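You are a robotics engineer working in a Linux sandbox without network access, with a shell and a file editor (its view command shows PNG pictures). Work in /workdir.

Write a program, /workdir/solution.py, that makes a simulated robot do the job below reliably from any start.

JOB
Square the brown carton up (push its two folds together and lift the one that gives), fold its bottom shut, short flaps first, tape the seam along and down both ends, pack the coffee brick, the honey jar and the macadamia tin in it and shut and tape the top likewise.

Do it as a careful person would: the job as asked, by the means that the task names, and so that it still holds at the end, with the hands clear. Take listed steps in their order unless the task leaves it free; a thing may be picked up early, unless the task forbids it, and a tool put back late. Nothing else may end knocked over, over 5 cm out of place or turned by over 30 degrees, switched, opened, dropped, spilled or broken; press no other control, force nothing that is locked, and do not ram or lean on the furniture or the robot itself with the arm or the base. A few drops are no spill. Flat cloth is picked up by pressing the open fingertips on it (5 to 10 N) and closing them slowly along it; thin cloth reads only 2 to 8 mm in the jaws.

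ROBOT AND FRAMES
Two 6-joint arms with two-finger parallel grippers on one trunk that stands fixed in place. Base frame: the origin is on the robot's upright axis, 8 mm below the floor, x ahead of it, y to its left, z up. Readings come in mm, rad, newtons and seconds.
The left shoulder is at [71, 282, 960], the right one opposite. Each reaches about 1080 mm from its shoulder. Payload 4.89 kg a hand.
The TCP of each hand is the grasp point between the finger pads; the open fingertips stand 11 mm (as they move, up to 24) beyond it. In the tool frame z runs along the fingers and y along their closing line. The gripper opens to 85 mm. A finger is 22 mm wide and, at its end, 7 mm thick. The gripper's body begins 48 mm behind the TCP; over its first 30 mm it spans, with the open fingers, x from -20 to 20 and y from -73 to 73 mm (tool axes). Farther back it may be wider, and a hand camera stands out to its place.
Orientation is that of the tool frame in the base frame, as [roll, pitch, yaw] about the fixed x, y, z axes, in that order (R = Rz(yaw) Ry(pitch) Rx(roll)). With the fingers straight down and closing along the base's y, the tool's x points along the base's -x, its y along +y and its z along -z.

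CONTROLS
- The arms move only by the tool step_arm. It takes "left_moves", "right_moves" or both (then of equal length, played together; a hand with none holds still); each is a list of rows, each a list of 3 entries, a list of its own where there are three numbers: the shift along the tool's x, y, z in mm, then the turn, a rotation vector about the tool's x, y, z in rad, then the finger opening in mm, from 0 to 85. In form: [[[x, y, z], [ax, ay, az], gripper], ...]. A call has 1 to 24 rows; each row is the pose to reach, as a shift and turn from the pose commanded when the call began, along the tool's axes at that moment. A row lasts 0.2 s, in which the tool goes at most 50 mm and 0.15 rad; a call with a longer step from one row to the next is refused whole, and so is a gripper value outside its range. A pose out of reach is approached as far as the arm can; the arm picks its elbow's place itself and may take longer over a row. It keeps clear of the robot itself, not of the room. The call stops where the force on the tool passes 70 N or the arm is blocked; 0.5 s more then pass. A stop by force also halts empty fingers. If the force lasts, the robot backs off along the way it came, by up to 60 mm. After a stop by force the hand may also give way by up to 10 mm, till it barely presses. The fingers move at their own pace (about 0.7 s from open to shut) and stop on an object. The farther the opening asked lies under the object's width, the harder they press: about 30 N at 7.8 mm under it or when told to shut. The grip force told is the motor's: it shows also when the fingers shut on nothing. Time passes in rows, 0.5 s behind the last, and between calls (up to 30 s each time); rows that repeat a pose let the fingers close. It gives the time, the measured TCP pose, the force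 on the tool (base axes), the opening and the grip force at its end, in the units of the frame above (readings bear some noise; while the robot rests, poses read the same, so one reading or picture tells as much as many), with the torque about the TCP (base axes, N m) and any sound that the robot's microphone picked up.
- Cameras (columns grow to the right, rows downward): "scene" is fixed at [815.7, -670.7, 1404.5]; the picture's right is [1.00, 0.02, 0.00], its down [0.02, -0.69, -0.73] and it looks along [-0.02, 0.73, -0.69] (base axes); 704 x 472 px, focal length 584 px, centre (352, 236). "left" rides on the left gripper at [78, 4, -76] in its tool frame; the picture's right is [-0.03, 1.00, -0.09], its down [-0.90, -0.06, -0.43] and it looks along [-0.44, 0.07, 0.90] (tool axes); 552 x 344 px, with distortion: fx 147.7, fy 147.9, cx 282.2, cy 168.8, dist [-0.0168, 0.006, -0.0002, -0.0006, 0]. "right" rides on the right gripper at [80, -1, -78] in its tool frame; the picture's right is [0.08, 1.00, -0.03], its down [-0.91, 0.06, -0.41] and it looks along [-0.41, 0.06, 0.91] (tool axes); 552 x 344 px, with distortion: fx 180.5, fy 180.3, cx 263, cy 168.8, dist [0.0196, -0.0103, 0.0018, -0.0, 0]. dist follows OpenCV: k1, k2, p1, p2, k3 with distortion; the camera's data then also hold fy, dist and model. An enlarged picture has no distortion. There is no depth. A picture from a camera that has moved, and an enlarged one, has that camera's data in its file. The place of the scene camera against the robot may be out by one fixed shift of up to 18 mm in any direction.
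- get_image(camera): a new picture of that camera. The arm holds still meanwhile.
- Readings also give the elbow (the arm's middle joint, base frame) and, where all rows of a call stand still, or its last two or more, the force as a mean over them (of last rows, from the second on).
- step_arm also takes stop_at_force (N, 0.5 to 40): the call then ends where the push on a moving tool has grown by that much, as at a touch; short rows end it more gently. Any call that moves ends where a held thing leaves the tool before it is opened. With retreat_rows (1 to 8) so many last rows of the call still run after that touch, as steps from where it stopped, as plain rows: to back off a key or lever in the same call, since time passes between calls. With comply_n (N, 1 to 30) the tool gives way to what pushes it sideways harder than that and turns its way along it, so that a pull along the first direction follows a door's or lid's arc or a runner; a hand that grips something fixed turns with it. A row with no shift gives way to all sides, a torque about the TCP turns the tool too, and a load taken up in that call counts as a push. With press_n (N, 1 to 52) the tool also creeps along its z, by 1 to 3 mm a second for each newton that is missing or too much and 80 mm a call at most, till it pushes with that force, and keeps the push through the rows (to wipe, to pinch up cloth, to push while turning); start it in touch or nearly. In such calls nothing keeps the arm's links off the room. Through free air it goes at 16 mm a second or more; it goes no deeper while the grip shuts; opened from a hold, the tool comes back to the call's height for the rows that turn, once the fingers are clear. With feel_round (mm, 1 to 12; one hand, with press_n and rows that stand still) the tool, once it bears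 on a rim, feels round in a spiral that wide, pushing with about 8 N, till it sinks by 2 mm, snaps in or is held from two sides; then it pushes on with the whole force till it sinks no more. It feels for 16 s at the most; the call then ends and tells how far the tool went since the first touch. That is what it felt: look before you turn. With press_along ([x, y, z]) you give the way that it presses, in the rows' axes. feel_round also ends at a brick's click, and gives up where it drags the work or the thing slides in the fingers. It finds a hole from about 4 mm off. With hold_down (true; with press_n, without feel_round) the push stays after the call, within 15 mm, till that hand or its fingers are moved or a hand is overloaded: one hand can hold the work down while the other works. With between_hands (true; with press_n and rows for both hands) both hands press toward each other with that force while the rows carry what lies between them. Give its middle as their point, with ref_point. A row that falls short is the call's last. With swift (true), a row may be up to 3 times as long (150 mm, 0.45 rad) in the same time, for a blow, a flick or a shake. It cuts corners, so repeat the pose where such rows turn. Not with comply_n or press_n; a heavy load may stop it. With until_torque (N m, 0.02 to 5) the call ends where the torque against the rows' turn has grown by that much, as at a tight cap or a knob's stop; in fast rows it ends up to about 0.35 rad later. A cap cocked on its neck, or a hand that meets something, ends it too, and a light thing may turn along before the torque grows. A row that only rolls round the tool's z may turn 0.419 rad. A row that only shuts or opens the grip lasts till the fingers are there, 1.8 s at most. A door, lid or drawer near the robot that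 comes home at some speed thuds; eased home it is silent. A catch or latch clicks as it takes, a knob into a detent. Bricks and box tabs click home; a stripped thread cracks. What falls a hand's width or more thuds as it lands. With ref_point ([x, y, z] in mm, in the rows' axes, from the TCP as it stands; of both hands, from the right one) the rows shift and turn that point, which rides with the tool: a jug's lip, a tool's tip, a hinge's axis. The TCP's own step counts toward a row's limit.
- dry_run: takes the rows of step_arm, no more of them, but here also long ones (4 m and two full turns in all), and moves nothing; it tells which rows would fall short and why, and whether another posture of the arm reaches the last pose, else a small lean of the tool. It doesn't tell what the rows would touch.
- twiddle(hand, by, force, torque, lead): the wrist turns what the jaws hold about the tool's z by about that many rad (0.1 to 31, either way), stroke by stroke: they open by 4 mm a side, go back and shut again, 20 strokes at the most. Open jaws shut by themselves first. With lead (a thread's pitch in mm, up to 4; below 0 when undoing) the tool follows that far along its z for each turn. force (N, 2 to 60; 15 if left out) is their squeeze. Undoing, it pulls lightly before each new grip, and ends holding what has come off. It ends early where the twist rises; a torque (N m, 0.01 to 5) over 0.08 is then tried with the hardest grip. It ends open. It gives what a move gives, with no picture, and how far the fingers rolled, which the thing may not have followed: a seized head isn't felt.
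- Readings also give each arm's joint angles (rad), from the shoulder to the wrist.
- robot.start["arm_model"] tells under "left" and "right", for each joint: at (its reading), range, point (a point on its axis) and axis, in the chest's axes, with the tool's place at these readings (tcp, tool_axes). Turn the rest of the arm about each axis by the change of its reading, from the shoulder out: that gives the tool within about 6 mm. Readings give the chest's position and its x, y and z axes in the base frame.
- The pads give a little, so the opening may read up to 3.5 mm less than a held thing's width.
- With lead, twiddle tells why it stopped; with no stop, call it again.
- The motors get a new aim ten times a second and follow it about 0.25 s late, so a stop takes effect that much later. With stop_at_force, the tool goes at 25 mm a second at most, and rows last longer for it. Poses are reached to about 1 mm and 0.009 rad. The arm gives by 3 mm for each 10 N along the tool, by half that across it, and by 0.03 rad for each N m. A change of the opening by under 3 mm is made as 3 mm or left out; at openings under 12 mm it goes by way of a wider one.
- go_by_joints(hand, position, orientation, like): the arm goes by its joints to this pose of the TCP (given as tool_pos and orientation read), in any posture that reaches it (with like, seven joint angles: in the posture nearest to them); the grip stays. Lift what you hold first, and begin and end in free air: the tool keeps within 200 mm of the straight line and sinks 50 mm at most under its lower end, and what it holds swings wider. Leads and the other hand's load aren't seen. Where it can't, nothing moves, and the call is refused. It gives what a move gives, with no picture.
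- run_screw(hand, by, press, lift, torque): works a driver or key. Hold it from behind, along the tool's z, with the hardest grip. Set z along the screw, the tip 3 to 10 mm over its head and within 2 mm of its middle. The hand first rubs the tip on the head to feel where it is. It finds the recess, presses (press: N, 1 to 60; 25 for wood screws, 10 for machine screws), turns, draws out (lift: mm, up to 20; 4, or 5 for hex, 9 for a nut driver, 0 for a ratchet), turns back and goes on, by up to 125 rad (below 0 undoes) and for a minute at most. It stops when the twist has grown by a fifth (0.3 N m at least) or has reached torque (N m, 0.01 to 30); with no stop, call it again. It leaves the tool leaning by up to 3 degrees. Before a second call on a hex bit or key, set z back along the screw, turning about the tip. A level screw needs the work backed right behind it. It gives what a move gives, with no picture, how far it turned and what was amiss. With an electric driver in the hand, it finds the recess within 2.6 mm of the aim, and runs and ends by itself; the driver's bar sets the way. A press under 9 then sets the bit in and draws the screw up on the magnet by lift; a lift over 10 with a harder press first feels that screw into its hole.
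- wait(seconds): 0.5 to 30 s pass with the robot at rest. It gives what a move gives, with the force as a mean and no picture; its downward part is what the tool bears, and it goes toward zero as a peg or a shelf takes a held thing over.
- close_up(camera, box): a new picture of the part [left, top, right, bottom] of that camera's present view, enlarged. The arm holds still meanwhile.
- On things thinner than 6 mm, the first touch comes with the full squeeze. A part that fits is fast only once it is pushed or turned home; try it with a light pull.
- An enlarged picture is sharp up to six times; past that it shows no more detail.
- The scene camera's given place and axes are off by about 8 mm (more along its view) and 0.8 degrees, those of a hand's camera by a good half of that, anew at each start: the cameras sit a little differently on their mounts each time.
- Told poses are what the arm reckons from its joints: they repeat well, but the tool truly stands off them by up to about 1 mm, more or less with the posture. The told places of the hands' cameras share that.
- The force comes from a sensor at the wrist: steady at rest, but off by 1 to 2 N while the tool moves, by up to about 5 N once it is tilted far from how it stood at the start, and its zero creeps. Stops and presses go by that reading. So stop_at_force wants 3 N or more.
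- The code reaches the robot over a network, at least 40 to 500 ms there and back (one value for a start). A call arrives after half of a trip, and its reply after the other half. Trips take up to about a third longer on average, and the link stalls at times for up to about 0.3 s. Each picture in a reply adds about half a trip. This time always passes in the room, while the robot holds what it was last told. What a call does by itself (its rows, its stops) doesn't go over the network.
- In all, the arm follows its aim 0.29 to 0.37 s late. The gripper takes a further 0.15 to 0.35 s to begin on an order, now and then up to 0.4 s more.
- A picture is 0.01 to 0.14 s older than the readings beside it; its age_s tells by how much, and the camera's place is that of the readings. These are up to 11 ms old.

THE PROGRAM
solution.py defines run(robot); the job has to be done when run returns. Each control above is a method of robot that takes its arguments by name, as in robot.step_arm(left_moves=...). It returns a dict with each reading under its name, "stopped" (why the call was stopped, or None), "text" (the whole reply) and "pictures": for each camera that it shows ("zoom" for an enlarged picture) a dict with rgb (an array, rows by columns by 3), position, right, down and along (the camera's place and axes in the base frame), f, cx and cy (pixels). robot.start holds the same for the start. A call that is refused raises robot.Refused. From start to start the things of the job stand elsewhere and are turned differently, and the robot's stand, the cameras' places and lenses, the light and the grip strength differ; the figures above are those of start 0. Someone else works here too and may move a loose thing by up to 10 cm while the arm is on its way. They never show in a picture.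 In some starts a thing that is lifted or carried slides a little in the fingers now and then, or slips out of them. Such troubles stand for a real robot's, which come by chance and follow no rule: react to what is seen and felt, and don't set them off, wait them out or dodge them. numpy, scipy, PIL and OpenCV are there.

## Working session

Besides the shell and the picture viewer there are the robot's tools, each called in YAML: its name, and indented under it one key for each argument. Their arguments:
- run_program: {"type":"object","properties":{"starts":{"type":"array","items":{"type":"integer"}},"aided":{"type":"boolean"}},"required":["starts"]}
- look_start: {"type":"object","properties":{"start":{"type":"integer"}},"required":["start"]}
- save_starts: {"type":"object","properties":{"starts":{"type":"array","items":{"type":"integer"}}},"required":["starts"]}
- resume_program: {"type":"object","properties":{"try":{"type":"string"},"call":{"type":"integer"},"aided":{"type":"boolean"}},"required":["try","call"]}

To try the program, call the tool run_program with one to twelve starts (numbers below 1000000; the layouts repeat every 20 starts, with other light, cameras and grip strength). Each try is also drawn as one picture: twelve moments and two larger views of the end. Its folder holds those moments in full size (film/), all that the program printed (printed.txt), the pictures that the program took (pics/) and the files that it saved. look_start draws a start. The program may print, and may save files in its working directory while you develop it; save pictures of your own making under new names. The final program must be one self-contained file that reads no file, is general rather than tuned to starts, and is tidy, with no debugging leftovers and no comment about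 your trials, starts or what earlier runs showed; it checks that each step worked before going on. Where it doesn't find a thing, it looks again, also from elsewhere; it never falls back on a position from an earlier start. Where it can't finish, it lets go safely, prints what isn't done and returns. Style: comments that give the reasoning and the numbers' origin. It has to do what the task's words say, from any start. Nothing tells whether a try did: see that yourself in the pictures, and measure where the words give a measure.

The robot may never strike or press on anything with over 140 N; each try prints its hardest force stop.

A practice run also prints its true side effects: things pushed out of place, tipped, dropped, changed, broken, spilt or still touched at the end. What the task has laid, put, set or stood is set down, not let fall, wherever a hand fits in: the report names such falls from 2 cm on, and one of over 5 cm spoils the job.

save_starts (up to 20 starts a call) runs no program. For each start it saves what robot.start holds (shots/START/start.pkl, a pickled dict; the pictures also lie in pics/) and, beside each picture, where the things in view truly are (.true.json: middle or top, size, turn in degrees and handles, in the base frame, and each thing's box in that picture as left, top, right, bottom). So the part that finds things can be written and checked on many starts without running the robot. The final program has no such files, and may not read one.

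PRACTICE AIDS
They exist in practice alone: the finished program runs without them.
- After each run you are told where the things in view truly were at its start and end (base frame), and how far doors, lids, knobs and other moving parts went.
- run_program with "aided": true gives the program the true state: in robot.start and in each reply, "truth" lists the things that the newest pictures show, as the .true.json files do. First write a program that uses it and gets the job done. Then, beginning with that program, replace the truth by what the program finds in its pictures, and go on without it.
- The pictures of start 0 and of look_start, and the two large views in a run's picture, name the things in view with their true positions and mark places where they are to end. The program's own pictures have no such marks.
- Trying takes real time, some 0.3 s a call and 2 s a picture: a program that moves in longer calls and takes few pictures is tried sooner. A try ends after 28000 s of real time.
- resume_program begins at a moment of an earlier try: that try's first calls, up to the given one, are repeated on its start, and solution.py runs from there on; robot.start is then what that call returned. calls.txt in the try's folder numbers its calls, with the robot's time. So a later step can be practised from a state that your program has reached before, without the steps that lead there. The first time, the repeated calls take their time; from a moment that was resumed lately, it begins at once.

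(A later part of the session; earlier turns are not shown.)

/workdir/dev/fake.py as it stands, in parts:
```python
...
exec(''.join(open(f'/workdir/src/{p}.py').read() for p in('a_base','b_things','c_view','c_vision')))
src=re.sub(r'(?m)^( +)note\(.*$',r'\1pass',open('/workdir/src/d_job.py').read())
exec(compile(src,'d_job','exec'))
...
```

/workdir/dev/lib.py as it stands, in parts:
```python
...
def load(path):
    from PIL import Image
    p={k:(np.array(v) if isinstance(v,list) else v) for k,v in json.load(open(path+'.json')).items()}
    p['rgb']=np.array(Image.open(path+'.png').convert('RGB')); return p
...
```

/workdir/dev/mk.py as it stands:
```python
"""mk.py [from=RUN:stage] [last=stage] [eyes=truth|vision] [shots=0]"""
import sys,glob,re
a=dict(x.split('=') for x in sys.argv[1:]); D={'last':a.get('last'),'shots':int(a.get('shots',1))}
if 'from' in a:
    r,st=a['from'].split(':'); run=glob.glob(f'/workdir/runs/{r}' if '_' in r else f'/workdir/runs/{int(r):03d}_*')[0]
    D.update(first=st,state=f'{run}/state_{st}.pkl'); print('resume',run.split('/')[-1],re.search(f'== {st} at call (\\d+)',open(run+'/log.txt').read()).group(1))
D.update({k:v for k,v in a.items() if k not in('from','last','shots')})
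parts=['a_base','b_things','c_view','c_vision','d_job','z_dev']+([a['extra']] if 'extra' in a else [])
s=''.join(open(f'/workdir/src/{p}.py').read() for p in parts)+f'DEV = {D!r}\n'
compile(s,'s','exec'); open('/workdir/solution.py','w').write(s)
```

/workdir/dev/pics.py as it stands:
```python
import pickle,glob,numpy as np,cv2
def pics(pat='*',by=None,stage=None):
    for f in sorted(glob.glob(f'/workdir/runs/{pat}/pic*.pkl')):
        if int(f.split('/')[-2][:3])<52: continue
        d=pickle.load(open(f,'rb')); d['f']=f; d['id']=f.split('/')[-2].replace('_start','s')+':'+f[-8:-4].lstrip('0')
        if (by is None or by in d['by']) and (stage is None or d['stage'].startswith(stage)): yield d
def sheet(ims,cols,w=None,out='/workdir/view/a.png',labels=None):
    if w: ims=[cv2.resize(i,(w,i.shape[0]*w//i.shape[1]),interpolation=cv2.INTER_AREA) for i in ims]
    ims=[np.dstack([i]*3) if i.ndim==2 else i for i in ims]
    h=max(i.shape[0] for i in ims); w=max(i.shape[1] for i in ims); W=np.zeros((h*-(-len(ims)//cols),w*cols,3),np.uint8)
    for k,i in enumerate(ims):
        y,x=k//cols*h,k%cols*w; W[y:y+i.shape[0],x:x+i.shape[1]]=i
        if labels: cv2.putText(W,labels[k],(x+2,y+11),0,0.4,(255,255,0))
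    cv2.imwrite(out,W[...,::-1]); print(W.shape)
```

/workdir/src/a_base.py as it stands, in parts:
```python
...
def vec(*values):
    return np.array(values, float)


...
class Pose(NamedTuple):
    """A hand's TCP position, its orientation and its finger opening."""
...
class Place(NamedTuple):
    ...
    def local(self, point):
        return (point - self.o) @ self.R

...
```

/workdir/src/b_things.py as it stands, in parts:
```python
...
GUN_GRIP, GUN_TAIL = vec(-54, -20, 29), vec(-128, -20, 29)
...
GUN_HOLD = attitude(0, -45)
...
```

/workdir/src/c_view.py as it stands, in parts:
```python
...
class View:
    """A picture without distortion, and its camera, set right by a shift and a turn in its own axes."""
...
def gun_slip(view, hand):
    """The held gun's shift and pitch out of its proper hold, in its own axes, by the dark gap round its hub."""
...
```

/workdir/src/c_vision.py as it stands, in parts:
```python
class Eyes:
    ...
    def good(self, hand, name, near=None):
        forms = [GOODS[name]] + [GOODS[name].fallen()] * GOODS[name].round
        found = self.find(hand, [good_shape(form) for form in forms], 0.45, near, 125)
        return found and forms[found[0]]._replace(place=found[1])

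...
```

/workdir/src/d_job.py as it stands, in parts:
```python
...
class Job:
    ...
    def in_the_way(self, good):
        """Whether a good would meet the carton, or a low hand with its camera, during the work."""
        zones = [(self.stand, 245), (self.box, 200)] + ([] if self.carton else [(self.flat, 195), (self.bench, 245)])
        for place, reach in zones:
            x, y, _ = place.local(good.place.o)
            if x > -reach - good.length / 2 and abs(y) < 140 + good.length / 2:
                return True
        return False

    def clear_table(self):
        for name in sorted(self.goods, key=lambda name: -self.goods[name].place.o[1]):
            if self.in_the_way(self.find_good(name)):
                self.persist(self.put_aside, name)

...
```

run_program:
  starts: [4,5]
  aided: true

```text
start 4: the program ran to its end; ended at 40 s after 32 calls; force stops 0; side effects: none; picture: runs/055_start4/film.png
truly, at the start (base frame, mm): brown carton middle [855.0, -32.0, 746.0], turned -99.0 degrees; coffee brick middle [953.0, 181.0, 769.0], turned 170.0 degrees; brown carton inside top [811.0, -25.0, 823.0], turned -99.0 degrees; honey jar middle [748.0, 138.0, 777.0], turned 25.0 degrees; macadamia tin middle [861.0, 304.0, 773.0], turned -116.0 degrees; brown carton back bottom flap middle [744.0, -166.0, 755.0], turned to 0.0 degrees (shut 90.0, open 0.0); brown carton right bottom flap middle [744.0, -196.0, 749.0], turned to -0.0 degrees (shut 90.0, open 0.0); brown carton back wall middle [832.0, -180.0, 755.0], turned to 178.0 degrees (shut 90.0, open 0.0); brown carton right wall middle [827.0, -210.0, 749.0], turned to 2.0 degrees (shut 90.0, open 0.0); brown carton front bottom flap middle [767.0, -18.0,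 746.0], turned to 0.0 degrees (shut 90.0, open 0.0); brown carton left bottom flap middle [776.0, 11.0, 753.0], turned to 0.0 degrees (shut 90.0, open 0.0)
truly, at the end (base frame, mm): brown carton middle [855.0, -32.0, 746.0], turned -99.0 degrees; coffee brick middle [953.0, 181.0, 769.0], turned 170.0 degrees; brown carton inside top [811.0, -25.0, 823.0], turned -99.0 degrees; honey jar middle [748.0, 138.0, 777.0], turned 25.0 degrees; macadamia tin middle [861.0, 304.0, 773.0], turned -116.0 degrees; red tape gun middle [878.0, -396.0, 773.0], turned -33.0 degrees; brown carton left bottom flap middle [776.0, 11.0, 753.0], turned to 0.0 degrees (shut 90.0, open 0.0); brown carton front bottom flap middle [767.0, -18.0, 746.0], turned to 0.0 degrees (shut 90.0, open 0.0); brown carton left wall middle [860.0, -2.0, 753.0], turned to 2.0 degrees (shut 90.0, open 0.0); brown carton right wall middle [827.0, -210.0, 749.0], turned to 2.0 degrees (shut 90.0, open 0.0); brown carton right bottom flap middle [744.0, -196.0, 749.0], turned to -0.0 degrees (shut 90.0, open 0.0); brown carton back wall middle [832.0, -180.0, 755.0], turned to 178.0 degrees (shut 90.0, open 0.0); brown carton left top flap middle [944.0, -15.0, 753.0], turned to 0.0 degrees (shut 90.0, open 0.0); brown carton back bottom flap middle [744.0, -166.0, 755.0], turned to 0.0 degrees (shut 90.0, open 0.0); brown carton right top flap middle [911.0, -223.0, 749.0], turned to -0.0 degrees (shut 90.0, open 0.0)
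truly, parts that move: brown carton back bottom flap turns from 90 (shut) to 0 (open) degrees: 0 at the start, 0 to 0 on the way, 0 at the end; brown carton right bottom flap turns from 90 (shut) to 0 (open) degrees: -0 at the start, -0 to -0 on the way, -0 at the end; brown carton back wall turns from 90 (shut) to 0 (open) degrees: 178 at the start, 178 to 178 on the way, 178 at the end; brown carton right wall turns from 90 (shut) to 0 (open) degrees: 2 at the start, 2 to 2 on the way, 2 at the end; brown carton front bottom flap turns from 90 (shut) to 0 (open) degrees: 0 at the start, 0 to 0 on the way, 0 at the end; brown carton left bottom flap turns from 90 (shut) to 0 (open) degrees: 0 at the start, 0 to 0 on the way, 0 at the end; brown carton right top flap turns from 90 (shut) to 0 (open) degrees: -0 at the start, -0 to -0 on the way, -0 at the end; brown carton back top flap turns from 90 (shut) to 0 (open) degrees: 0 at the start, 0 to 0 on the way, 0 at the end

start 5: the program ran to its end; ended at 38 s after 32 calls; force stops 0; side effects: none; picture: runs/055_start5/film.png
truly, at the start (base frame, mm): brown carton middle [837.0, -157.0, 744.0], turned -117.0 degrees; coffee brick middle [933.0, 181.0, 767.0], turned -12.0 degrees; brown carton inside top [797.0, -137.0, 820.0], turned -117.0 degrees; honey jar middle [774.0, 53.0, 775.0], turned 77.0 degrees; macadamia tin middle [779.0, 184.0, 771.0], turned 48.0 degrees; brown carton back bottom flap middle [689.0, -249.0, 753.0], turned to 0.0 degrees (shut 90.0, open 0.0); brown carton right bottom flap middle [679.0, -278.0, 746.0], turned to -0.0 degrees (shut 90.0, open 0.0); brown carton back wall middle [768.0, -290.0, 753.0], turned to 178.0 degrees (shut 90.0, open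 0.0); brown carton back top flap middle [847.0, -331.0, 753.0], turned to 0.0 degrees (shut 90.0, open 0.0); brown carton front bottom flap middle [758.0, -116.0, 744.0], turned to 0.0 degrees (shut 90.0, open 0.0); brown carton left bottom flap middle [775.0, -91.0, 750.0], turned to 0.0 degrees (shut 90.0, open 0.0); brown carton left wall middle [851.0, -130.0, 750.0], turned to 2.0 degrees (shut 90.0, open 0.0); red tape gun middle [859.0, -468.0, 771.0], turned -8.0 degrees; brown carton front top flap middle [916.0, -198.0, 744.0], turned to 0.0 degrees (shut 90.0, open 0.0); brown carton left top flap middle [926.0, -169.0, 750.0], turned to 0.0 degrees (shut 90.0, open 0.0)
truly, at the end (base frame, mm): brown carton middle [837.0, -157.0, 744.0], turned -117.0 degrees; coffee brick middle [933.0, 181.0, 767.0], turned -12.0 degrees; brown carton inside top [797.0, -137.0, 820.0], turned -117.0 degrees; honey jar middle [774.0, 53.0, 775.0], turned 77.0 degrees; macadamia tin middle [779.0, 184.0, 771.0], turned 48.0 degrees; red tape gun middle [859.0, -468.0, 771.0], turned -8.0 degrees; brown carton back top flap middle [847.0, -331.0, 753.0], turned to 0.0 degrees (shut 90.0, open 0.0); brown carton back wall middle [768.0, -290.0, 753.0], turned to 178.0 degrees (shut 90.0, open 0.0); brown carton right bottom flap middle [679.0, -278.0, 746.0], turned to -0.0 degrees (shut 90.0, open 0.0); brown carton back bottom flap middle [689.0, -249.0, 753.0], turned to 0.0 degrees (shut 90.0, open 0.0); brown carton left bottom flap middle [775.0, -91.0, 750.0], turned to 0.0 degrees (shut 90.0, open 0.0)
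truly, parts that move: brown carton back bottom flap turns from 90 (shut) to 0 (open) degrees: 0 at the start, 0 to 0 on the way, 0 at the end; brown carton right bottom flap turns from 90 (shut) to 0 (open) degrees: -0 at the start, -0 to -0 on the way, -0 at the end; brown carton back wall turns from 90 (shut) to 0 (open) degrees: 178 at the start, 178 to 178 on the way, 178 at the end; brown carton back top flap turns from 90 (shut) to 0 (open) degrees: 0 at the start, 0 to 0 on the way, 0 at the end; brown carton front bottom flap turns from 90 (shut) to 0 (open) degrees: 0 at the start, 0 to 0 on the way, 0 at the end; brown carton left bottom flap turns from 90 (shut) to 0 (open) degrees: 0 at the start, 0 to 0 on the way, 0 at the end; brown carton left wall turns from 90 (shut) to 0 (open) degrees: 2 at the start, 2 to 2 on the way, 2 at the end; brown carton front top flap turns from 90 (shut) to 0 (open) degrees: 0 at the start, 0 to 0 on the way, 0 at the end
```

```bash
cd /workdir && cat runs/055_*/log.txt; cat > dev/seen.py <<'E'
"seen.py PATTERN: statistics of the looks"
import sys,glob,pickle,numpy as np
R={}
for f in sorted(sum([glob.glob(f'/workdir/runs/{p}/seen.pkl') for p in sys.argv[1:]],[])):
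    for d in pickle.load(open(f,'rb')): R.setdefault((d['what'],d['by']),[]).append(d)
q=lambda c,f='.1f':'/'.join(format(v,f) for v in(np.min(c),np.median(c),np.max(c))) if len(c) else '-'
for k,r in sorted(R.items()):
    ok=[d for d in r if d['found']]; e=np.array([d['e'] for d in ok if d['e']]).reshape(-1,3)
    print(*k,f"{len(ok)}/{len(r)} sc",q([d['sc'][-1][0] for d in ok],'.2f'),'alt',q([d['sc'][-1][1]/max(d['sc'][-1][0],.01) for d in ok if len(d['sc'][-1])>1],'.2f'),'e',*[q(c) for c in e.T],'cpu %.1f'%np.mean([d['cpu'] for d in r]))
E
python3 dev/seen.py '055*'
```

```text
== survey at call 0 t=0.0
32 table 744.8 0.8 -0.8 -0.8 (842,-106,-98) (879,-395,-32) (952,180,-11) (862,303,0) (747,138,0) | th2 b:0,-0,0,0 t:0,-0,?,? 
== clear_table at call 32 t=35.4
== survey at call 0 t=0.0
32 table 742.3 0.3 0.8 0.5 (802,-224,-117) (861,-465,-8) (931,181,-12) (780,184,0) (774,53,0) | th2 b:0,-0,?,0 t:?,?,?,0 
== clear_table at call 32 t=34.3
brick search 2/2 sc 0.72/0.73/0.75 alt - e -1.8/-0.4/0.9 -0.3/0.6/1.4 -0.5/-0.1/0.4 cpu 0.2
flat search 4/4 sc 0.40/0.46/0.51 alt - e -0.6/0.2/0.9 -1.9/-1.1/-0.4 0.3/0.5/0.6 cpu 0.9
gun search 2/2 sc 0.75/0.78/0.81 alt 0.07/0.19/0.31 e -0.0/0.9/1.8 1.5/2.2/3.0 -0.3/0.2/0.7 cpu 1.6
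jar search 2/2 sc 0.82/0.83/0.85 alt 0.34/0.40/0.46 e -0.7/-0.3/0.1 -0.4/-0.0/0.4 0.0/0.0/0.0 cpu 0.2
tin search 2/2 sc 0.83/0.84/0.86 alt 0.64/0.67/0.71 e 0.2/0.3/0.4 -0.6/0.0/0.7 0.0/0.0/0.0 cpu 0.2
```

```bash
cd /workdir && python3 - <<'E'
p='src/d_job.py'; s=open(p).read()
old=s[s.index("        zones = [(self.stand, 245)"):s.index("    def clear_table")]
new='''        zones = [(self.stand, 245, 140), (self.box, 200, 140)]  # how far to the left, and to either side
        if not self.carton:
            zones += [(self.flat, 195, 140), (self.bench, 245, 140), (self.bench, 280, 40)]
        for place, reach, breadth in zones:
            x, y, _ = place.local(good.place.o)
            if x > -reach - good.length / 2 and abs(y) < breadth + good.length / 2:
                return True
        return False

'''
s=s.replace(old,new); open(p,'w').write(s)
E
python3 dev/fake.py $(seq 0 19) | grep -v '^owncam\|^roll\|^table'; python3 dev/mk.py
```

```text
0 t 779; 1 t 780; 2 t 785; 3 t 812; 4 t 780; 5 t 799; 6 t 807; 7 t 807; 8 t 799; 9 t 838; 10 t 802; 11 t 804; 12 t 797; 13 t 807; 14 t 803; 15 t 754; 16 t 805; 17 t 802; 18 t 782; 19 t 806; 
stretch 0.99 fly:278<439l L0 | 0.985 take:268<303l L11 | 0.985 take:265<303l L11 | 0.982 park:298<304l L13 | 0.981 fly:278<251l L6 | 0.981 fetch_carton:198<312l L6 | 0.98 find_carton:90<411r L11
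things 1.76 square:346rh L0 | 1.76 square:350rh L0 | 1.76 square:351rh L0 | 10.5 square:346rgun L2 | 10.5 square:350rgun L2
gap 99.5 square:353 grip-grip L0 | 106 square:355 grip-grip L0 | 141 fetch_carton:198<312 w2-w2 L18 | 141 fetch_carton:199<312 w2-w2 L18 | 144 square:350 w3-elbow L8
guntable 47 return_gun:633<718 L0 | 74.7 return_gun:632<718 L16
```

run_program:
  starts: [4,5,6,7]
  aided: true

```text
start 4: the program ran to its end; ended at 963 s after 506 calls; force stops 0; side effects: none; picture: runs/056_start4/film.png
truly, at the start (base frame, mm): brown carton middle [855.0, -32.0, 746.0], turned -99.0 degrees; coffee brick middle [953.0, 181.0, 769.0], turned 170.0 degrees; brown carton inside top [811.0, -25.0, 823.0], turned -99.0 degrees; honey jar middle [748.0, 138.0, 777.0], turned 25.0 degrees; macadamia tin middle [861.0, 304.0, 773.0], turned -116.0 degrees; brown carton back bottom flap middle [744.0, -166.0, 755.0], turned to 0.0 degrees (shut 90.0, open 0.0); brown carton right bottom flap middle [744.0, -196.0, 749.0], turned to -0.0 degrees (shut 90.0, open 0.0); brown carton back wall middle [832.0, -180.0, 755.0], turned to 178.0 degrees (shut 90.0, open 0.0); brown carton right wall middle [827.0, -210.0, 749.0], turned to 2.0 degrees (shut 90.0, open 0.0); brown carton front bottom flap middle [767.0, -18.0, 746.0], turned to 0.0 degrees (shut 90.0, open 0.0); brown carton left bottom flap middle [776.0, 11.0, 753.0], turned to 0.0 degrees (shut 90.0, open 0.0)
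truly, at the end (base frame, mm): brown carton middle [876.0, 18.0, 797.0], turned -56.0 degrees; coffee brick middle [820.0, -23.0, 777.0], turned -178.0 degrees; brown carton inside top [813.0, -25.0, 752.0], turned -56.0 degrees; honey jar middle [839.0, -85.0, 785.0], turned -46.0 degrees; macadamia tin middle [789.0, 36.0, 781.0], turned -7.0 degrees; brown carton right top flap middle [851.0, -82.0, 844.0], turned to 90.0 degrees (shut 90.0, open 0.0); brown carton back top flap middle [781.0, -47.0, 847.0], turned to 90.3 degrees (shut 90.0, open 0.0); brown carton front top flap middle [845.0, -3.0, 847.0], turned to 90.3 degrees (shut 90.0, open 0.0); brown carton left top flap middle [775.0, 32.0, 844.0], turned to 90.0 degrees (shut 90.0, open 0.0); brown carton right wall middle [872.0, -114.0, 797.0], turned to 89.6 degrees (shut 90.0, open 0.0); brown carton back wall middle [749.0, -68.0, 797.0], turned to 90.4 degrees (shut 90.0, open 0.0); brown carton left wall middle [753.0, 64.0, 797.0], turned to 89.6 degrees (shut 90.0, open 0.0); brown carton back bottom flap middle [781.0, -47.0, 746.0], turned to 90.0 degrees (shut 90.0, open 0.0); brown carton front bottom flap middle [845.0, -3.0, 746.0], turned to 90.0 degrees (shut 90.0, open 0.0); brown carton left bottom flap middle [775.0, 32.0, 750.0], turned to 89.7 degrees (shut 90.0, open 0.0); carton leaflet middle [1158.0, -200.0, 877.0], turned -90.0 degrees
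truly, parts that move: brown carton back bottom flap turns from 90 (shut) to 0 (open) degrees: 0 at the start, 0 to 90.3 on the way, 90 at the end; brown carton right bottom flap turns from 90 (shut) to 0 (open) degrees: -0 at the start, -0 to 90.2 on the way, 89.7 at the end; brown carton back wall turns from 90 (shut) to 0 (open) degrees: 178 at the start, 45 to 178 on the way, 90.4 at the end; brown carton right wall turns from 90 (shut) to 0 (open) degrees: 2 at the start, 2 to 135 on the way, 89.6 at the end; brown carton front bottom flap turns from 90 (shut) to 0 (open) degrees: 0 at the start, 0 to 90.3 on the way, 90 at the end; brown carton left bottom flap turns from 90 (shut) to 0 (open) degrees: 0 at the start, 0 to 90.2 on the way, 89.7 at the end; brown carton right top flap turns from 90 (shut) to 0 (open) degrees: -0 at the start, -0 to 90.7 on the way, 90 at the end; brown carton back top flap turns from 90 (shut) to 0 (open) degrees: 0 at the start, 0 to 90.3 on the way, 90.3 at the end

start 5: the program ran to its end; ended at 388 s after 218 calls; force stops 0; side effects: farm carton back bottom is still touched; farm carton front bottom is still touched; farm gun is still touched; picture: runs/056_start5/film.png
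truly, at the start (base frame, mm): brown carton middle [837.0, -157.0, 744.0], turned -117.0 degrees; coffee brick middle [933.0, 181.0, 767.0], turned -12.0 degrees; brown carton inside top [797.0, -137.0, 820.0], turned -117.0 degrees; honey jar middle [774.0, 53.0, 775.0], turned 77.0 degrees; macadamia tin middle [779.0, 184.0, 771.0], turned 48.0 degrees; brown carton back bottom flap middle [689.0, -249.0, 753.0], turned to 0.0 degrees (shut 90.0, open 0.0); brown carton right bottom flap middle [679.0, -278.0, 746.0], turned to -0.0 degrees (shut 90.0, open 0.0); brown carton back wall middle [768.0, -290.0, 753.0], turned to 178.0 degrees (shut 90.0, open 0.0); brown carton back top flap middle [847.0, -331.0, 753.0], turned to 0.0 degrees (shut 90.0, open 0.0); brown carton front bottom flap middle [758.0, -116.0, 744.0], turned to 0.0 degrees (shut 90.0, open 0.0); brown carton left bottom flap middle [775.0, -91.0, 750.0], turned to 0.0 degrees (shut 90.0, open 0.0); brown carton left wall middle [851.0, -130.0, 750.0], turned to 2.0 degrees (shut 90.0, open 0.0); red tape gun middle [859.0, -468.0, 771.0], turned -8.0 degrees; brown carton front top flap middle [916.0, -198.0, 744.0], turned to 0.0 degrees (shut 90.0, open 0.0); brown carton left top flap middle [926.0, -169.0, 750.0], turned to 0.0 degrees (shut 90.0, open 0.0)
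truly, at the end (base frame, mm): brown carton middle [747.0, -65.0, 868.0], turned -57.0 degrees; coffee brick middle [909.0, 276.0, 767.0], turned 0.0 degrees; brown carton inside top [811.0, -23.0, 913.0], turned -57.0 degrees; honey jar middle [771.0, 336.0, 775.0], turned 92.0 degrees; macadamia tin middle [750.0, 235.0, 771.0], turned 63.0 degrees; brown carton left bottom flap middle [774.0, 35.0, 915.0], turned to 90.0 degrees (shut 90.0, open 0.0); brown carton left wall middle [753.0, 67.0, 868.0], turned to 89.7 degrees (shut 90.0, open 0.0); red tape gun middle [761.0, -456.0, 1142.0], turned -5.0 degrees; brown carton front bottom flap middle [779.0, -44.0, 919.0], turned to 90.3 degrees (shut 90.0, open 0.0); brown carton back bottom flap middle [844.0, -2.0, 919.0], turned to 90.3 degrees (shut 90.0, open 0.0); brown carton back wall middle [876.0, 19.0, 868.0], turned to 90.3 degrees (shut 90.0, open 0.0); brown carton right bottom flap middle [849.0, -80.0, 915.0], turned to 90.0 degrees (shut 90.0, open 0.0); brown carton left top flap middle [753.0, 67.0, 783.0], turned to 0.0 degrees (shut 90.0, open 0.0); brown carton front top flap middle [748.0, -64.0, 779.0], turned to 1.7 degrees (shut 90.0, open 0.0); brown carton back top flap middle [876.0, 19.0, 779.0], turned to 0.8 degrees (shut 90.0, open 0.0); brown carton right wall middle [870.0, -112.0, 868.0], turned to 89.7 degrees (shut 90.0, open 0.0)
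truly, parts that move: brown carton back bottom flap turns from 90 (shut) to 0 (open) degrees: 0 at the start, -0.2 to 90.3 on the way, 90.3 at the end; brown carton right bottom flap turns from 90 (shut) to 0 (open) degrees: -0 at the start, -0 to 90.4 on the way, 90 at the end; brown carton back wall turns from 90 (shut) to 0 (open) degrees: 178 at the start, 45 to 178 on the way, 90.3 at the end; brown carton back top flap turns from 90 (shut) to 0 (open) degrees: 0 at the start, -0.1 to 1.1 on the way, 0.8 at the end; brown carton front bottom flap turns from 90 (shut) to 0 (open) degrees: 0 at the start, 0 to 90.3 on the way, 90.3 at the end; brown carton left bottom flap turns from 90 (shut) to 0 (open) degrees: 0 at the start, 0 to 90 on the way, 90 at the end; brown carton left wall turns from 90 (shut) to 0 (open) degrees: 2 at the start, 2 to 135 on the way, 89.7 at the end; brown carton front top flap turns from 90 (shut) to 0 (open) degrees: 0 at the start, -0.4 to 2.2 on the way, 1.7 at the end

start 6: the program ran to its end; ended at 1172 s after 547 calls; force stops 0; side effects: none; picture: runs/056_start6/film.png
truly, at the start (base frame, mm): brown carton middle [734.0, -231.0, 732.0], turned -106.0 degrees; coffee brick middle [839.0, -98.0, 755.0], turned -164.0 degrees; brown carton inside top [691.0, -219.0, 809.0], turned -106.0 degrees; honey jar middle [672.0, -31.0, 763.0], turned -94.0 degrees; macadamia tin middle [862.0, 92.0, 759.0], turned -62.0 degrees; brown carton back bottom flap middle [606.0, -350.0, 741.0], turned to 0.0 degrees (shut 90.0, open 0.0); brown carton right bottom flap middle [602.0, -380.0, 735.0], turned to -0.0 degrees (shut 90.0, open 0.0); brown carton back wall middle [692.0, -375.0, 741.0],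 turned to 178.0 degrees (shut 90.0, open 0.0); brown carton right wall middle [683.0, -404.0, 735.0], turned to 2.0 degrees (shut 90.0, open 0.0); brown carton front bottom flap middle [649.0, -206.0, 732.0], turned to 0.0 degrees (shut 90.0, open 0.0); brown carton left bottom flap middle [661.0, -178.0, 739.0], turned to 0.0 degrees (shut 90.0, open 0.0); brown carton back top flap middle [777.0, -400.0, 741.0], turned to 0.0 degrees (shut 90.0, open 0.0); brown carton left wall middle [743.0, -202.0, 739.0], turned to 2.0 degrees (shut 90.0, open 0.0); brown carton right top flap middle [764.0, -428.0, 735.0], turned to -0.0 degrees (shut 90.0, open 0.0); brown carton front top flap middle [819.0, -256.0, 732.0], turned to 0.0 degrees (shut 90.0, open 0.0); brown carton left top flap middle [824.0, -226.0, 739.0], turned to 0.0 degrees (shut 90.0, open 0.0)
truly, at the end (base frame, mm): brown carton middle [877.0, 17.0, 783.0], turned -57.0 degrees; coffee brick middle [821.0, -22.0, 762.0], turned -179.0 degrees; brown carton inside top [813.0, -25.0, 738.0], turned -57.0 degrees; honey jar middle [839.0, -83.0, 770.0], turned -147.0 degrees; macadamia tin middle [791.0, 36.0, 766.0], turned 44.0 degrees; brown carton right top flap middle [850.0, -83.0, 829.0], turned to 90.0 degrees (shut 90.0, open 0.0); brown carton back top flap middle [781.0, -47.0, 833.0], turned to 90.3 degrees (shut 90.0, open 0.0); brown carton front top flap middle [845.0, -4.0, 833.0], turned to 90.3 degrees (shut 90.0, open 0.0); brown carton left top flap middle [775.0, 32.0, 829.0], turned to 90.0 degrees (shut 90.0, open 0.0); brown carton right wall middle [871.0, -115.0, 783.0], turned to 89.6 degrees (shut 90.0, open 0.0); brown carton back wall middle [749.0, -68.0, 783.0],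 turned to 90.4 degrees (shut 90.0, open 0.0); brown carton left wall middle [754.0, 64.0, 783.0], turned to 89.6 degrees (shut 90.0, open 0.0); brown carton back bottom flap middle [781.0, -47.0, 732.0], turned to 90.0 degrees (shut 90.0, open 0.0); brown carton front bottom flap middle [845.0, -4.0, 732.0], turned to 90.0 degrees (shut 90.0, open 0.0); brown carton left bottom flap middle [775.0, 32.0, 736.0], turned to 89.7 degrees (shut 90.0, open 0.0); carton leaflet middle [1121.0, -348.0, 863.0], turned -94.0 degrees
truly, parts that move: brown carton back bottom flap turns from 90 (shut) to 0 (open) degrees: 0 at the start, 0 to 90.3 on the way, 90 at the end; brown carton right bottom flap turns from 90 (shut) to 0 (open) degrees: -0 at the start, -0 to 90.2 on the way, 89.7 at the end; brown carton back wall turns from 90 (shut) to 0 (open) degrees: 178 at the start, 45 to 178 on the way, 90.4 at the end; brown carton right wall turns from 90 (shut) to 0 (open) degrees: 2 at the start, 2 to 135 on the way, 89.6 at the end; brown carton front bottom flap turns from 90 (shut) to 0 (open) degrees: 0 at the start, 0 to 90.3 on the way, 90 at the end; brown carton left bottom flap turns from 90 (shut) to 0 (open) degrees: 0 at the start, 0 to 90 on the way, 89.7 at the end; brown carton back top flap turns from 90 (shut) to 0 (open) degrees: 0 at the start, 0 to 90.3 on the way, 90.3 at the end; brown carton left wall turns from 90 (shut) to 0 (open) degrees: 2 at the start, 2 to 135 on the way, 89.6 at the end

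start 7: the program ran to its end; ended at 978 s after 552 calls; force stops 0; side effects: none; picture: runs/056_start7/film.png
truly, at the start (base frame, mm): brown carton middle [813.0, -268.0, 736.0], turned -81.0 degrees; coffee brick middle [913.0, 44.0, 760.0], turned 34.0 degrees; brown carton inside top [769.0, -275.0, 813.0], turned -81.0 degrees; honey jar middle [696.0, -78.0, 768.0], turned 5.0 degrees; macadamia tin middle [770.0, 51.0, 764.0], turned 33.0 degrees; brown carton front bottom flap middle [726.0, -282.0, 736.0], turned to 0.0 degrees (shut 90.0, open 0.0); brown carton back bottom flap middle [749.0, -430.0, 745.0], turned to 0.0 degrees (shut 90.0, open 0.0); brown carton left bottom flap middle [725.0, -251.0, 743.0], turned to 0.0 degrees (shut 90.0, open 0.0); brown carton right bottom flap middle [757.0, -459.0, 739.0], turned to -0.0 degrees (shut 90.0, open 0.0)
truly, at the end (base frame, mm): brown carton middle [876.0, 19.0, 787.0], turned -57.0 degrees; coffee brick middle [820.0, -22.0, 767.0], turned 2.0 degrees; brown carton inside top [812.0, -23.0, 742.0], turned -57.0 degrees; honey jar middle [840.0, -86.0, 775.0], turned -52.0 degrees; macadamia tin middle [790.0, 37.0, 771.0], turned 141.0 degrees; brown carton right top flap middle [850.0, -83.0, 834.0], turned to 90.0 degrees (shut 90.0, open 0.0); brown carton back top flap middle [782.0, -47.0, 837.0], turned to 90.3 degrees (shut 90.0, open 0.0); brown carton front top flap middle [844.0, -2.0, 837.0], turned to 90.3 degrees (shut 90.0, open 0.0); brown carton left top flap middle [776.0, 33.0, 834.0], turned to 90.0 degrees (shut 90.0, open 0.0); brown carton right wall middle [871.0, -114.0, 787.0], turned to 88.6 degrees (shut 90.0, open 0.0); brown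 carton back wall middle [750.0, -68.0, 787.0], turned to 91.4 degrees (shut 90.0, open 0.0); brown carton left wall middle [754.0, 64.0, 787.0], turned to 88.6 degrees (shut 90.0, open 0.0); brown carton back bottom flap middle [782.0, -47.0, 736.0], turned to 90.0 degrees (shut 90.0, open 0.0); brown carton front bottom flap middle [844.0, -2.0, 736.0], turned to 90.0 degrees (shut 90.0, open 0.0); brown carton left bottom flap middle [776.0, 33.0, 740.0], turned to 89.7 degrees (shut 90.0, open 0.0)
truly, parts that move: brown carton front bottom flap turns from 90 (shut) to 0 (open) degrees: 0 at the start, 0 to 90.3 on the way, 90 at the end; brown carton back bottom flap turns from 90 (shut) to 0 (open) degrees: 0 at the start, -0.3 to 90.3 on the way, 90 at the end; brown carton left bottom flap turns from 90 (shut) to 0 (open) degrees: 0 at the start, 0 to 91.1 on the way, 89.7 at the end; brown carton right bottom flap turns from 90 (shut) to 0 (open) degrees: -0 at the start, -0 to 91.5 on the way, 89.7 at the end; brown carton left wall turns from 90 (shut) to 0 (open) degrees: 2 at the start, 2 to 135 on the way, 88.6 at the end; brown carton left top flap turns from 90 (shut) to 0 (open) degrees: 0 at the start, 0 to 90.6 on the way, 90 at the end; brown carton front top flap turns from 90 (shut) to 0 (open) degrees: 0 at the start, -0.1 to 90.3 on the way, 90.3 at the end; brown carton back wall turns from 90 (shut) to 0 (open) degrees: 178 at the start, 45 to 178 on the way, 91.4 at the end
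```

```bash
cd /workdir; for s in 4 5 6 7; do echo "#### $s"; cat runs/056_start$s/log.txt | sed 's/ | .*//' | grep -v '^==' | cut -c1-150 | tr '\n' ';' | sed 's/  */ /g'; echo; done; python3 dev/seen.py '056*'
```

```text
#### 4
32 table 744.6 0.6 -0.9 -1.5 (842,-105,-98) (879,-394,-32) (952,180,-11) (861,303,0) (747,138,0);91 squeeze 57.8;113 free;131 down 123.5; [132] stopped in row 3 (left hand): the held thing left the tool; the commanded pose is now the measured o ;148 slid; [168] stopped in row 6 (right hand): the held thing left the tool; the commanded pose is now the measured ;175 held -2.4; roll 4/0 5/1 6/2 6/3;204 slip [-1.8 0.9 2.5 -0.2]; roll 2/1 2/2 3/4 2/5; roll 1/1 1/3 1/4 0/6; roll 0/1 0/2 0/3 0/3; [244] ['heard: snap'];262 taped [23.7 25.7 34.1];275 down 76.0; [276] stopped in row 4 (right hand): the held thing left the tool; the commanded pose is now the measured ;295 down 52.0;328 packed 2.4 [ 2.8 5.8 32.4];355 packed -0.6 [-63.5 12.1 36.4];381 packed 4.5 [ 64.5 -13.5 40.4];392 slid;418 held -2.4; [439] ['heard: snap, rip']; [440] ['heard: snap, rip']; roll 2/2 3/3 3/3 3/4; roll 5/1 5/2 5/3 4/4; roll 4/0 4/1 4/3 3/4; roll 4/1 4/2 4/3 4/3; [488] ['heard: snap'];506 taped [20.3 24.1 28.8];
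#### 5
32 table 742.3 0.3 0.1 -0.8 (802,-224,-117) (862,-466,-8) (932,181,-12) (780,184,0) (774,52,0);119 squeeze 56.5;142 free;160 down 123.5;176 slid;202 held -2.7;214 slip None;tape: the tape gun has shifted in the fingers; trying again;214 trouble tape:1432 lay_tape:1391 take_gun:1329 find_roller:1336;FAIL ValueError('matmul: Input operand 1 does not have enough dimensions (has 0, gufunc core with signature (n?,k),(k,m?)->(n?,m?) requires 1)') ['per;218 fail;
#### 6
32 table 730.3 0.3 -1.7 -1.7 (714,-304,-106) (725,-636,-6) (837,-99,17) (862,91,0) (671,-33,0);106 squeeze 57.7;128 free;146 down 123.5;162 slid;188 held -2.5;205 slip [-2.5 -1. 0.7 -0.5]; roll 1/1 2/2 2/2 2/3;216 slip [-2.7 -0.7 0.3 -0.7]; roll 6/1 6/2 6/3 6/4; roll 4/0 4/1 3/3 3/4; roll 3/1 3/2 3/2 3/3; [260] ['heard: snap'];279 taped [21.8 25.1 34. ];292 down 76.0;311 down 52.0;317 carton (795,-56,-92) (790,-55,-92); [332] stopped in row 5 (left hand): the held thing left the tool; the commanded pose is now the measured o ;pack_good: the left hand is empty; trying again;332 trouble pack_good:1168 take:978 move:263 check_holds:288; see[350] brick None true (832,316,-177) [[0.06], [0.05], [0.06]];372 packed 1.2 [ 1.1 5.8 32.7];399 packed 0.2 [-63.3 13.1 36.7];425 packed 2.9 [ 62.9 -12.5 40.7];436 slid;462 held -2.6; roll 1/1 1/2 1/2 1/3; roll 4/1 4/2 4/3 4/4; roll 4/0 4/1 4/2 4/4; roll 1/1 1/2 1/2 1/3; [528] ['heard: snap'];547 taped [23. 25.3 28.2];
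#### 7
32 table 735.3 0.3 1.2 0.0 (823,-343,-81) (809,-673,37) (911,45,35) (771,51,0) (698,-78,0); [60] stopped in row 5 (left hand): the held thing left the tool; the commanded pose is now the measured o ;put_aside: the left hand is empty; trying again;60 trouble put_aside:1013 take:978 move:263 check_holds:288; [113] stopped in row 5 (right hand): the held thing left the tool; the commanded pose is now the measured ;137 squeeze 58.2; [158] stopped in row 3 (left hand): the held thing left the tool; the commanded pose is now the measured o ;160 free;178 down 123.5; [179] stopped in row 3 (right hand): the held thing left the tool; the commanded pose is now the measured ;195 slid;221 held -3.0; roll 5/1 6/2 6/2 6/3; roll 6/1 6/2 6/3 6/4; roll 5/1 5/2 5/4 5/6; roll 0/1 1/2 1/2 2/3; [291] ['heard: snap'];309 taped [10.1 11.4 22. ];321 down 78.5; [322] stopped in row 3 (right hand): the held thing left the tool; the commanded pose is now the measured ;342 down 49.5; [343] stopped in row 3 (right hand): the held thing left the tool; the commanded pose is now the measured ; see[366] box177 (795,-48,-95) true (793,-56,-92) [[0.42]];376 packed 0.0 [ 1.9 4.9 31.7]; see[392] box177 (794,-48,-93) true (792,-55,-92) [[0.44]];403 packed -0.5 [-64.7 12.7 35.7]; see[419] box177 (794,-49,-94) true (792,-55,-92) [[0.45]];429 packed 0.1 [ 66.6 -13.4 39.7];440 slid;466 held -3.1; roll -0/1 1/2 2/2 2/3; roll 5/1 5/2 5/3 5/4; roll 4/0 4/1 4/3 4/4; roll 4/1 5/2 5/3 5/3; [534] ['heard: snap'];552 taped [ 9. 10. 16.8];
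box106 find_carton 3/3 sc 0.55/0.61/0.64 alt - e -0.4/0.7/1.8 -1.2/-0.7/-0.1 -1.1/-1.0/-0.9 cpu 0.4
box157 find_carton 14/14 sc 0.33/0.42/0.50 alt 0.32/0.50/0.72 e -0.9/3.6/5.4 -2.0/-0.0/1.4 -0.6/-0.1/0.7 cpu 0.8
box177 find_carton 19/19 sc 0.37/0.48/0.56 alt 0.47/0.59/0.92 e -1.1/0.4/1.4 1.2/2.2/2.3 -1.1/-0.8/0.2 cpu 0.5
box177 pack_good 9/9 sc 0.42/0.55/0.59 alt - e -7.9/-2.3/2.1 0.7/1.6/2.8 -2.8/-1.1/-1.0 cpu 0.4
box180 find_carton 6/6 sc 0.55/0.62/0.63 alt 0.49/0.51/0.52 e -1.0/1.3/2.9 -0.7/-0.6/0.7 0.8/1.0/1.2 cpu 0.7
box251 find_carton 12/12 sc 0.42/0.50/0.53 alt 0.37/0.44/0.58 e 0.0/1.5/4.3 -1.8/-0.7/3.3 0.7/1.3/2.2 cpu 0.6
brick lies_inside 3/4 sc 0.78/0.78/0.79 alt - e -0.9/0.2/0.8 -0.4/0.4/0.6 -0.7/0.3/0.3 cpu 0.2
brick search 17/17 sc 0.73/0.75/0.80 alt - e -2.2/0.3/2.2 -0.7/1.1/2.3 -0.5/0.4/1.2 cpu 0.2
brick take 9/9 sc 0.68/0.73/0.76 alt - e -0.9/0.3/1.1 -0.8/-0.2/0.7 -0.7/0.2/0.5 cpu 0.2
flat search 18/18 sc 0.31/0.40/0.53 alt - e -0.6/0.4/1.5 -2.6/-0.7/1.4 -0.2/0.3/0.6 cpu 0.9
gun search 17/17 sc 0.65/0.76/0.83 alt 0.06/0.19/0.31 e -0.2/0.7/3.0 0.5/1.7/3.3 -2.2/-0.7/0.9 cpu 1.8
gun take_gun 7/7 sc 0.78/0.82/0.83 alt 0.10/0.11/0.12 e 0.2/0.6/2.4 1.5/2.1/2.9 -0.5/-0.0/0.3 cpu 1.5
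jar lies_inside 3/3 sc 0.72/0.75/0.76 alt 0.63/0.63/0.64 e -0.3/-0.2/0.4 -0.8/-0.6/0.2 0.0/0.0/0.0 cpu 0.2
jar search 15/15 sc 0.71/0.78/0.85 alt 0.32/0.41/0.78 e -0.8/0.3/1.8 -1.7/-0.2/1.0 0.0/0.0/0.0 cpu 0.2
jar take 7/7 sc 0.63/0.75/0.81 alt 0.38/0.48/0.73 e -0.5/0.3/1.0 -0.7/0.2/1.0 0.0/0.0/0.0 cpu 0.2
tin lies_inside 3/3 sc 0.77/0.79/0.79 alt 0.47/0.49/0.51 e -0.5/0.2/0.6 -0.0/0.7/0.8 0.0/0.0/0.0 cpu 0.2
tin search 14/14 sc 0.80/0.85/0.86 alt 0.52/0.65/0.83 e 0.1/0.6/1.7 -0.5/-0.3/0.6 0.0/0.0/0.0 cpu 0.2
tin take 6/6 sc 0.81/0.81/0.82 alt 0.57/0.66/0.73 e 0.0/0.5/1.7 -0.8/0.1/0.7 0.0/0.0/0.0 cpu 0.2
```

```bash
cd /workdir && cat > /tmp/a.py <<'E'
import sys; sys.path.insert(0,'dev')
from pics import *
D=[d for d in pics('056_start5',by='gun_slip')]+[d for d in pics('056_start4',by='gun_slip')][:8]
sheet([d['pic']['rgb'] for d in D],3,480,labels=[d['id'] for d in D])
E
python3 /tmp/a.py; cat dev/rt.py; grep -n FAIL runs/056_start5/log.txt | cut -c150-500; sed -n 436,446p runs/056_start4/calls.txt | cut -c1-200
```

```text
(903, 1440, 3)
from vt import *
np.set_printoptions(precision=1,suppress=True)
for d in pics('05[23]*',by='roller'):
    s=int(d['id'][4:].split(':')[0]); v=View(pin(d['pic']),C[s,'right']); H=Pose(*d['pose']['right']); r=gun_slip(v,H)
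    t=[t for t in d['truth'] if 'gun' in t['name']]; R=H.R@GUN_HOLD.T; o=''
    if t:
        c=(vec(*t[0]['centre'])-H.p)@R+GUN_GRIP; h=(vec(*t[0]['handles'][0])-H.p)@R+GUN_GRIP; o=(c-(0,0,29),)
    print(d['id'],r,None if r is None else (r[:3]+rot(Y,r[3])@(GUN_ROLLER-GUN_GRIP)-(GUN_ROLLER-GUN_GRIP)),*o)
'persist:838', 'withdraw:822', 'gun_at:1353']
436 833.0 s step_arm
437 834.0 s step_arm
438 835.1 s step_arm
439 836.1 s step_arm
440 838.0 s step_arm
441 839.1 s step_arm
442 840.9 s step_arm
443 842.8 s step_arm
444 845.0 s step_arm
445 846.5 s step_arm
446 846.7 s close_up
```

View /workdir/view/a.png

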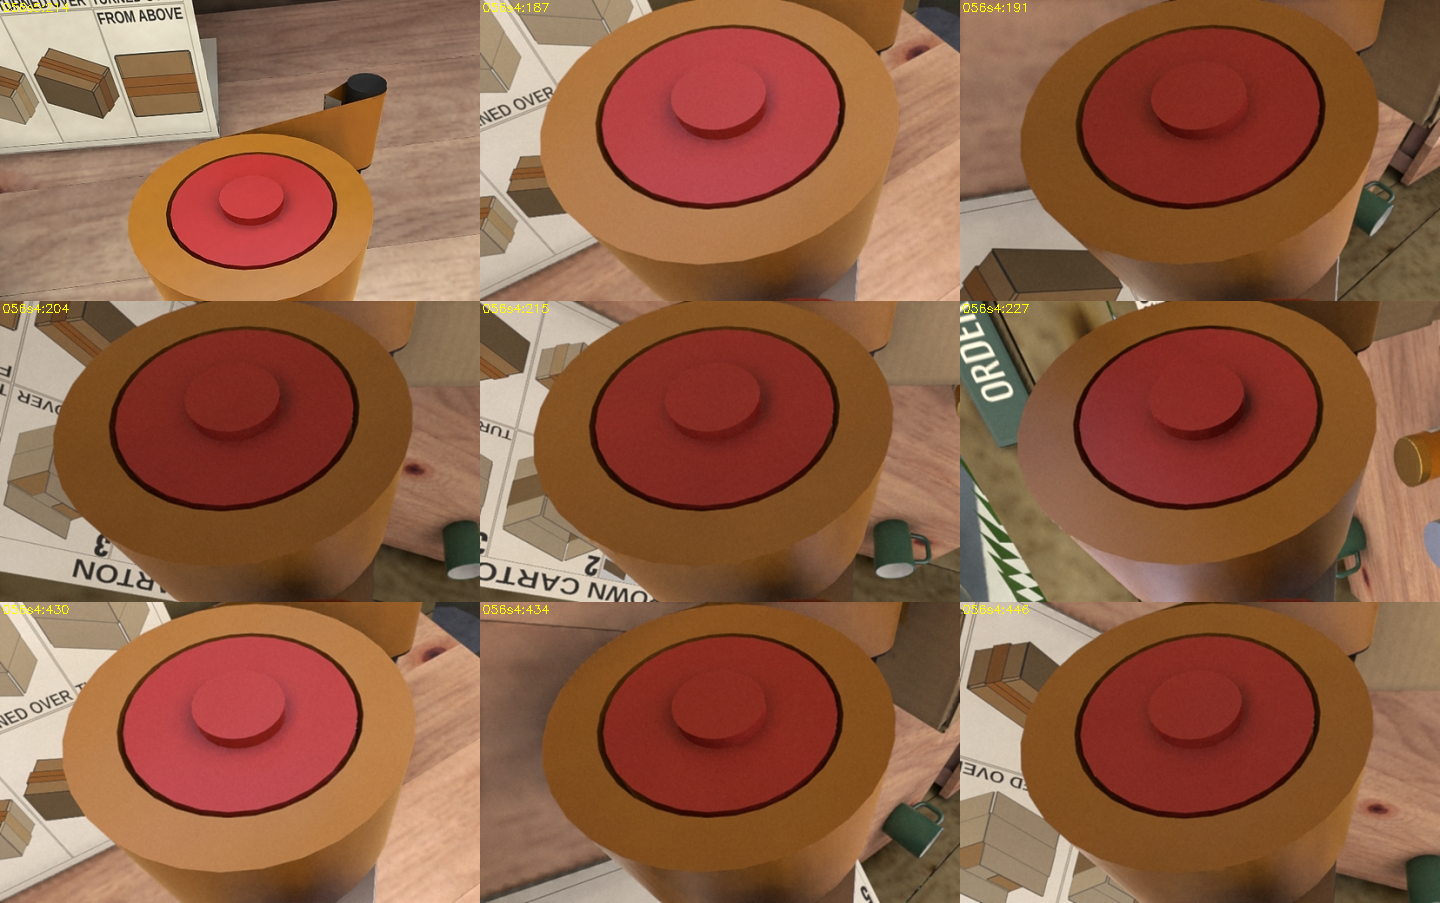

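```bash
cd /workdir && cat > dev/vv.py <<'E'
import sys,time; sys.path.insert(0,'/workdir/dev')
from pics import *
exec(''.join(open(f'/workdir/src/{p}.py').read() for p in('a_base','b_things','c_view','c_vision')))
np.set_printoptions(precision=1,suppress=True,linewidth=200)
V=lambda d:View(d['pic'],d['corr'])
E
cat > dev/rt.py <<'E'
from vv import *
for d in pics(sys.argv[1],by='gun_slip'):
    H=Pose(*d['pose']['right']); r=gun_slip(V(d),H)
    t=[t for t in d['truth'] or [] if 'gun' in t['name']]; R=H.R@GUN_HOLD.T; o=''
    if t:
        c=(vec(*t[0]['centre'])-H.p)@R+GUN_GRIP; h=(vec(*t[0]['handles'][0])-H.p)@R+GUN_GRIP; o=(c-(0,0,29),h,t[0]['tilt'],round(H.g,1))
    print(d['id'],r,*o)
E
python3 dev/rt.py '056_start[45]'; ls runs/056_start4 runs/056_start4/film | grep -v pkl | tr '\n' ' '; python3 - <<'E'
import sys; sys.path.insert(0,'/workdir/dev')
from pics import *
D=list(pics('056_start4',stage='tape2'))[-3:]
f=sorted(glob.glob('/workdir/runs/056_start4/film/*'))
im=cv2.imread('/workdir/runs/056_start4/film.png'); print(im.shape)
sheet([d['pic']['rgb'] for d in D],3)
E
```

```text
056s4:187 [-1.  -0.8  2.1 -0.6] [-0.3 -2.5  2.3] [-93.4 -19.6  31.3] 0 23.7
056s4:191 [-2.2 -1.7  2.4 -0.2] [-1.7 -3.8  2. ] [-95.3 -20.6  30.9] 91 23.7
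056s4:204 [-1.8  0.9  2.5 -0.2] [-1.9 -1.2  1.6] [-94.8 -20.3  31.7] 90 23.7
056s4:215 [-1.8  0.9  2.5 -0.3] [-1.7 -1.3  2.1] [-94.7 -20.   31.7] 91 23.7
056s4:227 [-1.  -0.2  2.2 -0.4] [-0.8 -2.4  2. ] [-93.9 -19.5  31.3] 90 23.7
056s4:430 [-1.8 -0.4  0.1 -0.7] [-1.9 -2.3  0.7] [-94.9 -20.   29.2] 0 22.1
056s4:434 [-2.3 -0.8  0.2 -0.4] [-1.7 -3.5 -0.5] [-94.8 -20.5  27.8] 90 22.1
056s4:446 [-1.7 -0.  -0.7 -0.8] [-1.4 -2.7 -1.1] [-95.4 -20.9  28.1] 90 22.1
056s4:457 [-2.   0.1  0.2 -0.6] [-1.7 -1.7 -0.4] [-94.7 -20.   28.8] 90 22.1
056s4:470 [-1.2 -0.4 -0.2 -1.2] [-0.9 -2.  -0.2] [-94.5 -19.7  28.4] 90 22.1
056s5:214 None [ -1.4  -2.5 -27.4] [-91.6 -19.4  24.6] 15 22.0
runs/056_start4: calls.txt film film.png log.txt pics printed.txt solution.py  runs/056_start4/film: 00_0s.png 01_37s.png 02_72s.png 03_108s.png 04_160s.png 05_234s.png 06_292s.png 07_408s.png 08_566s.png 09_701s.png 10_827s.png 11_963s.png (1000, 1280, 3)
(347, 1656, 3)
```

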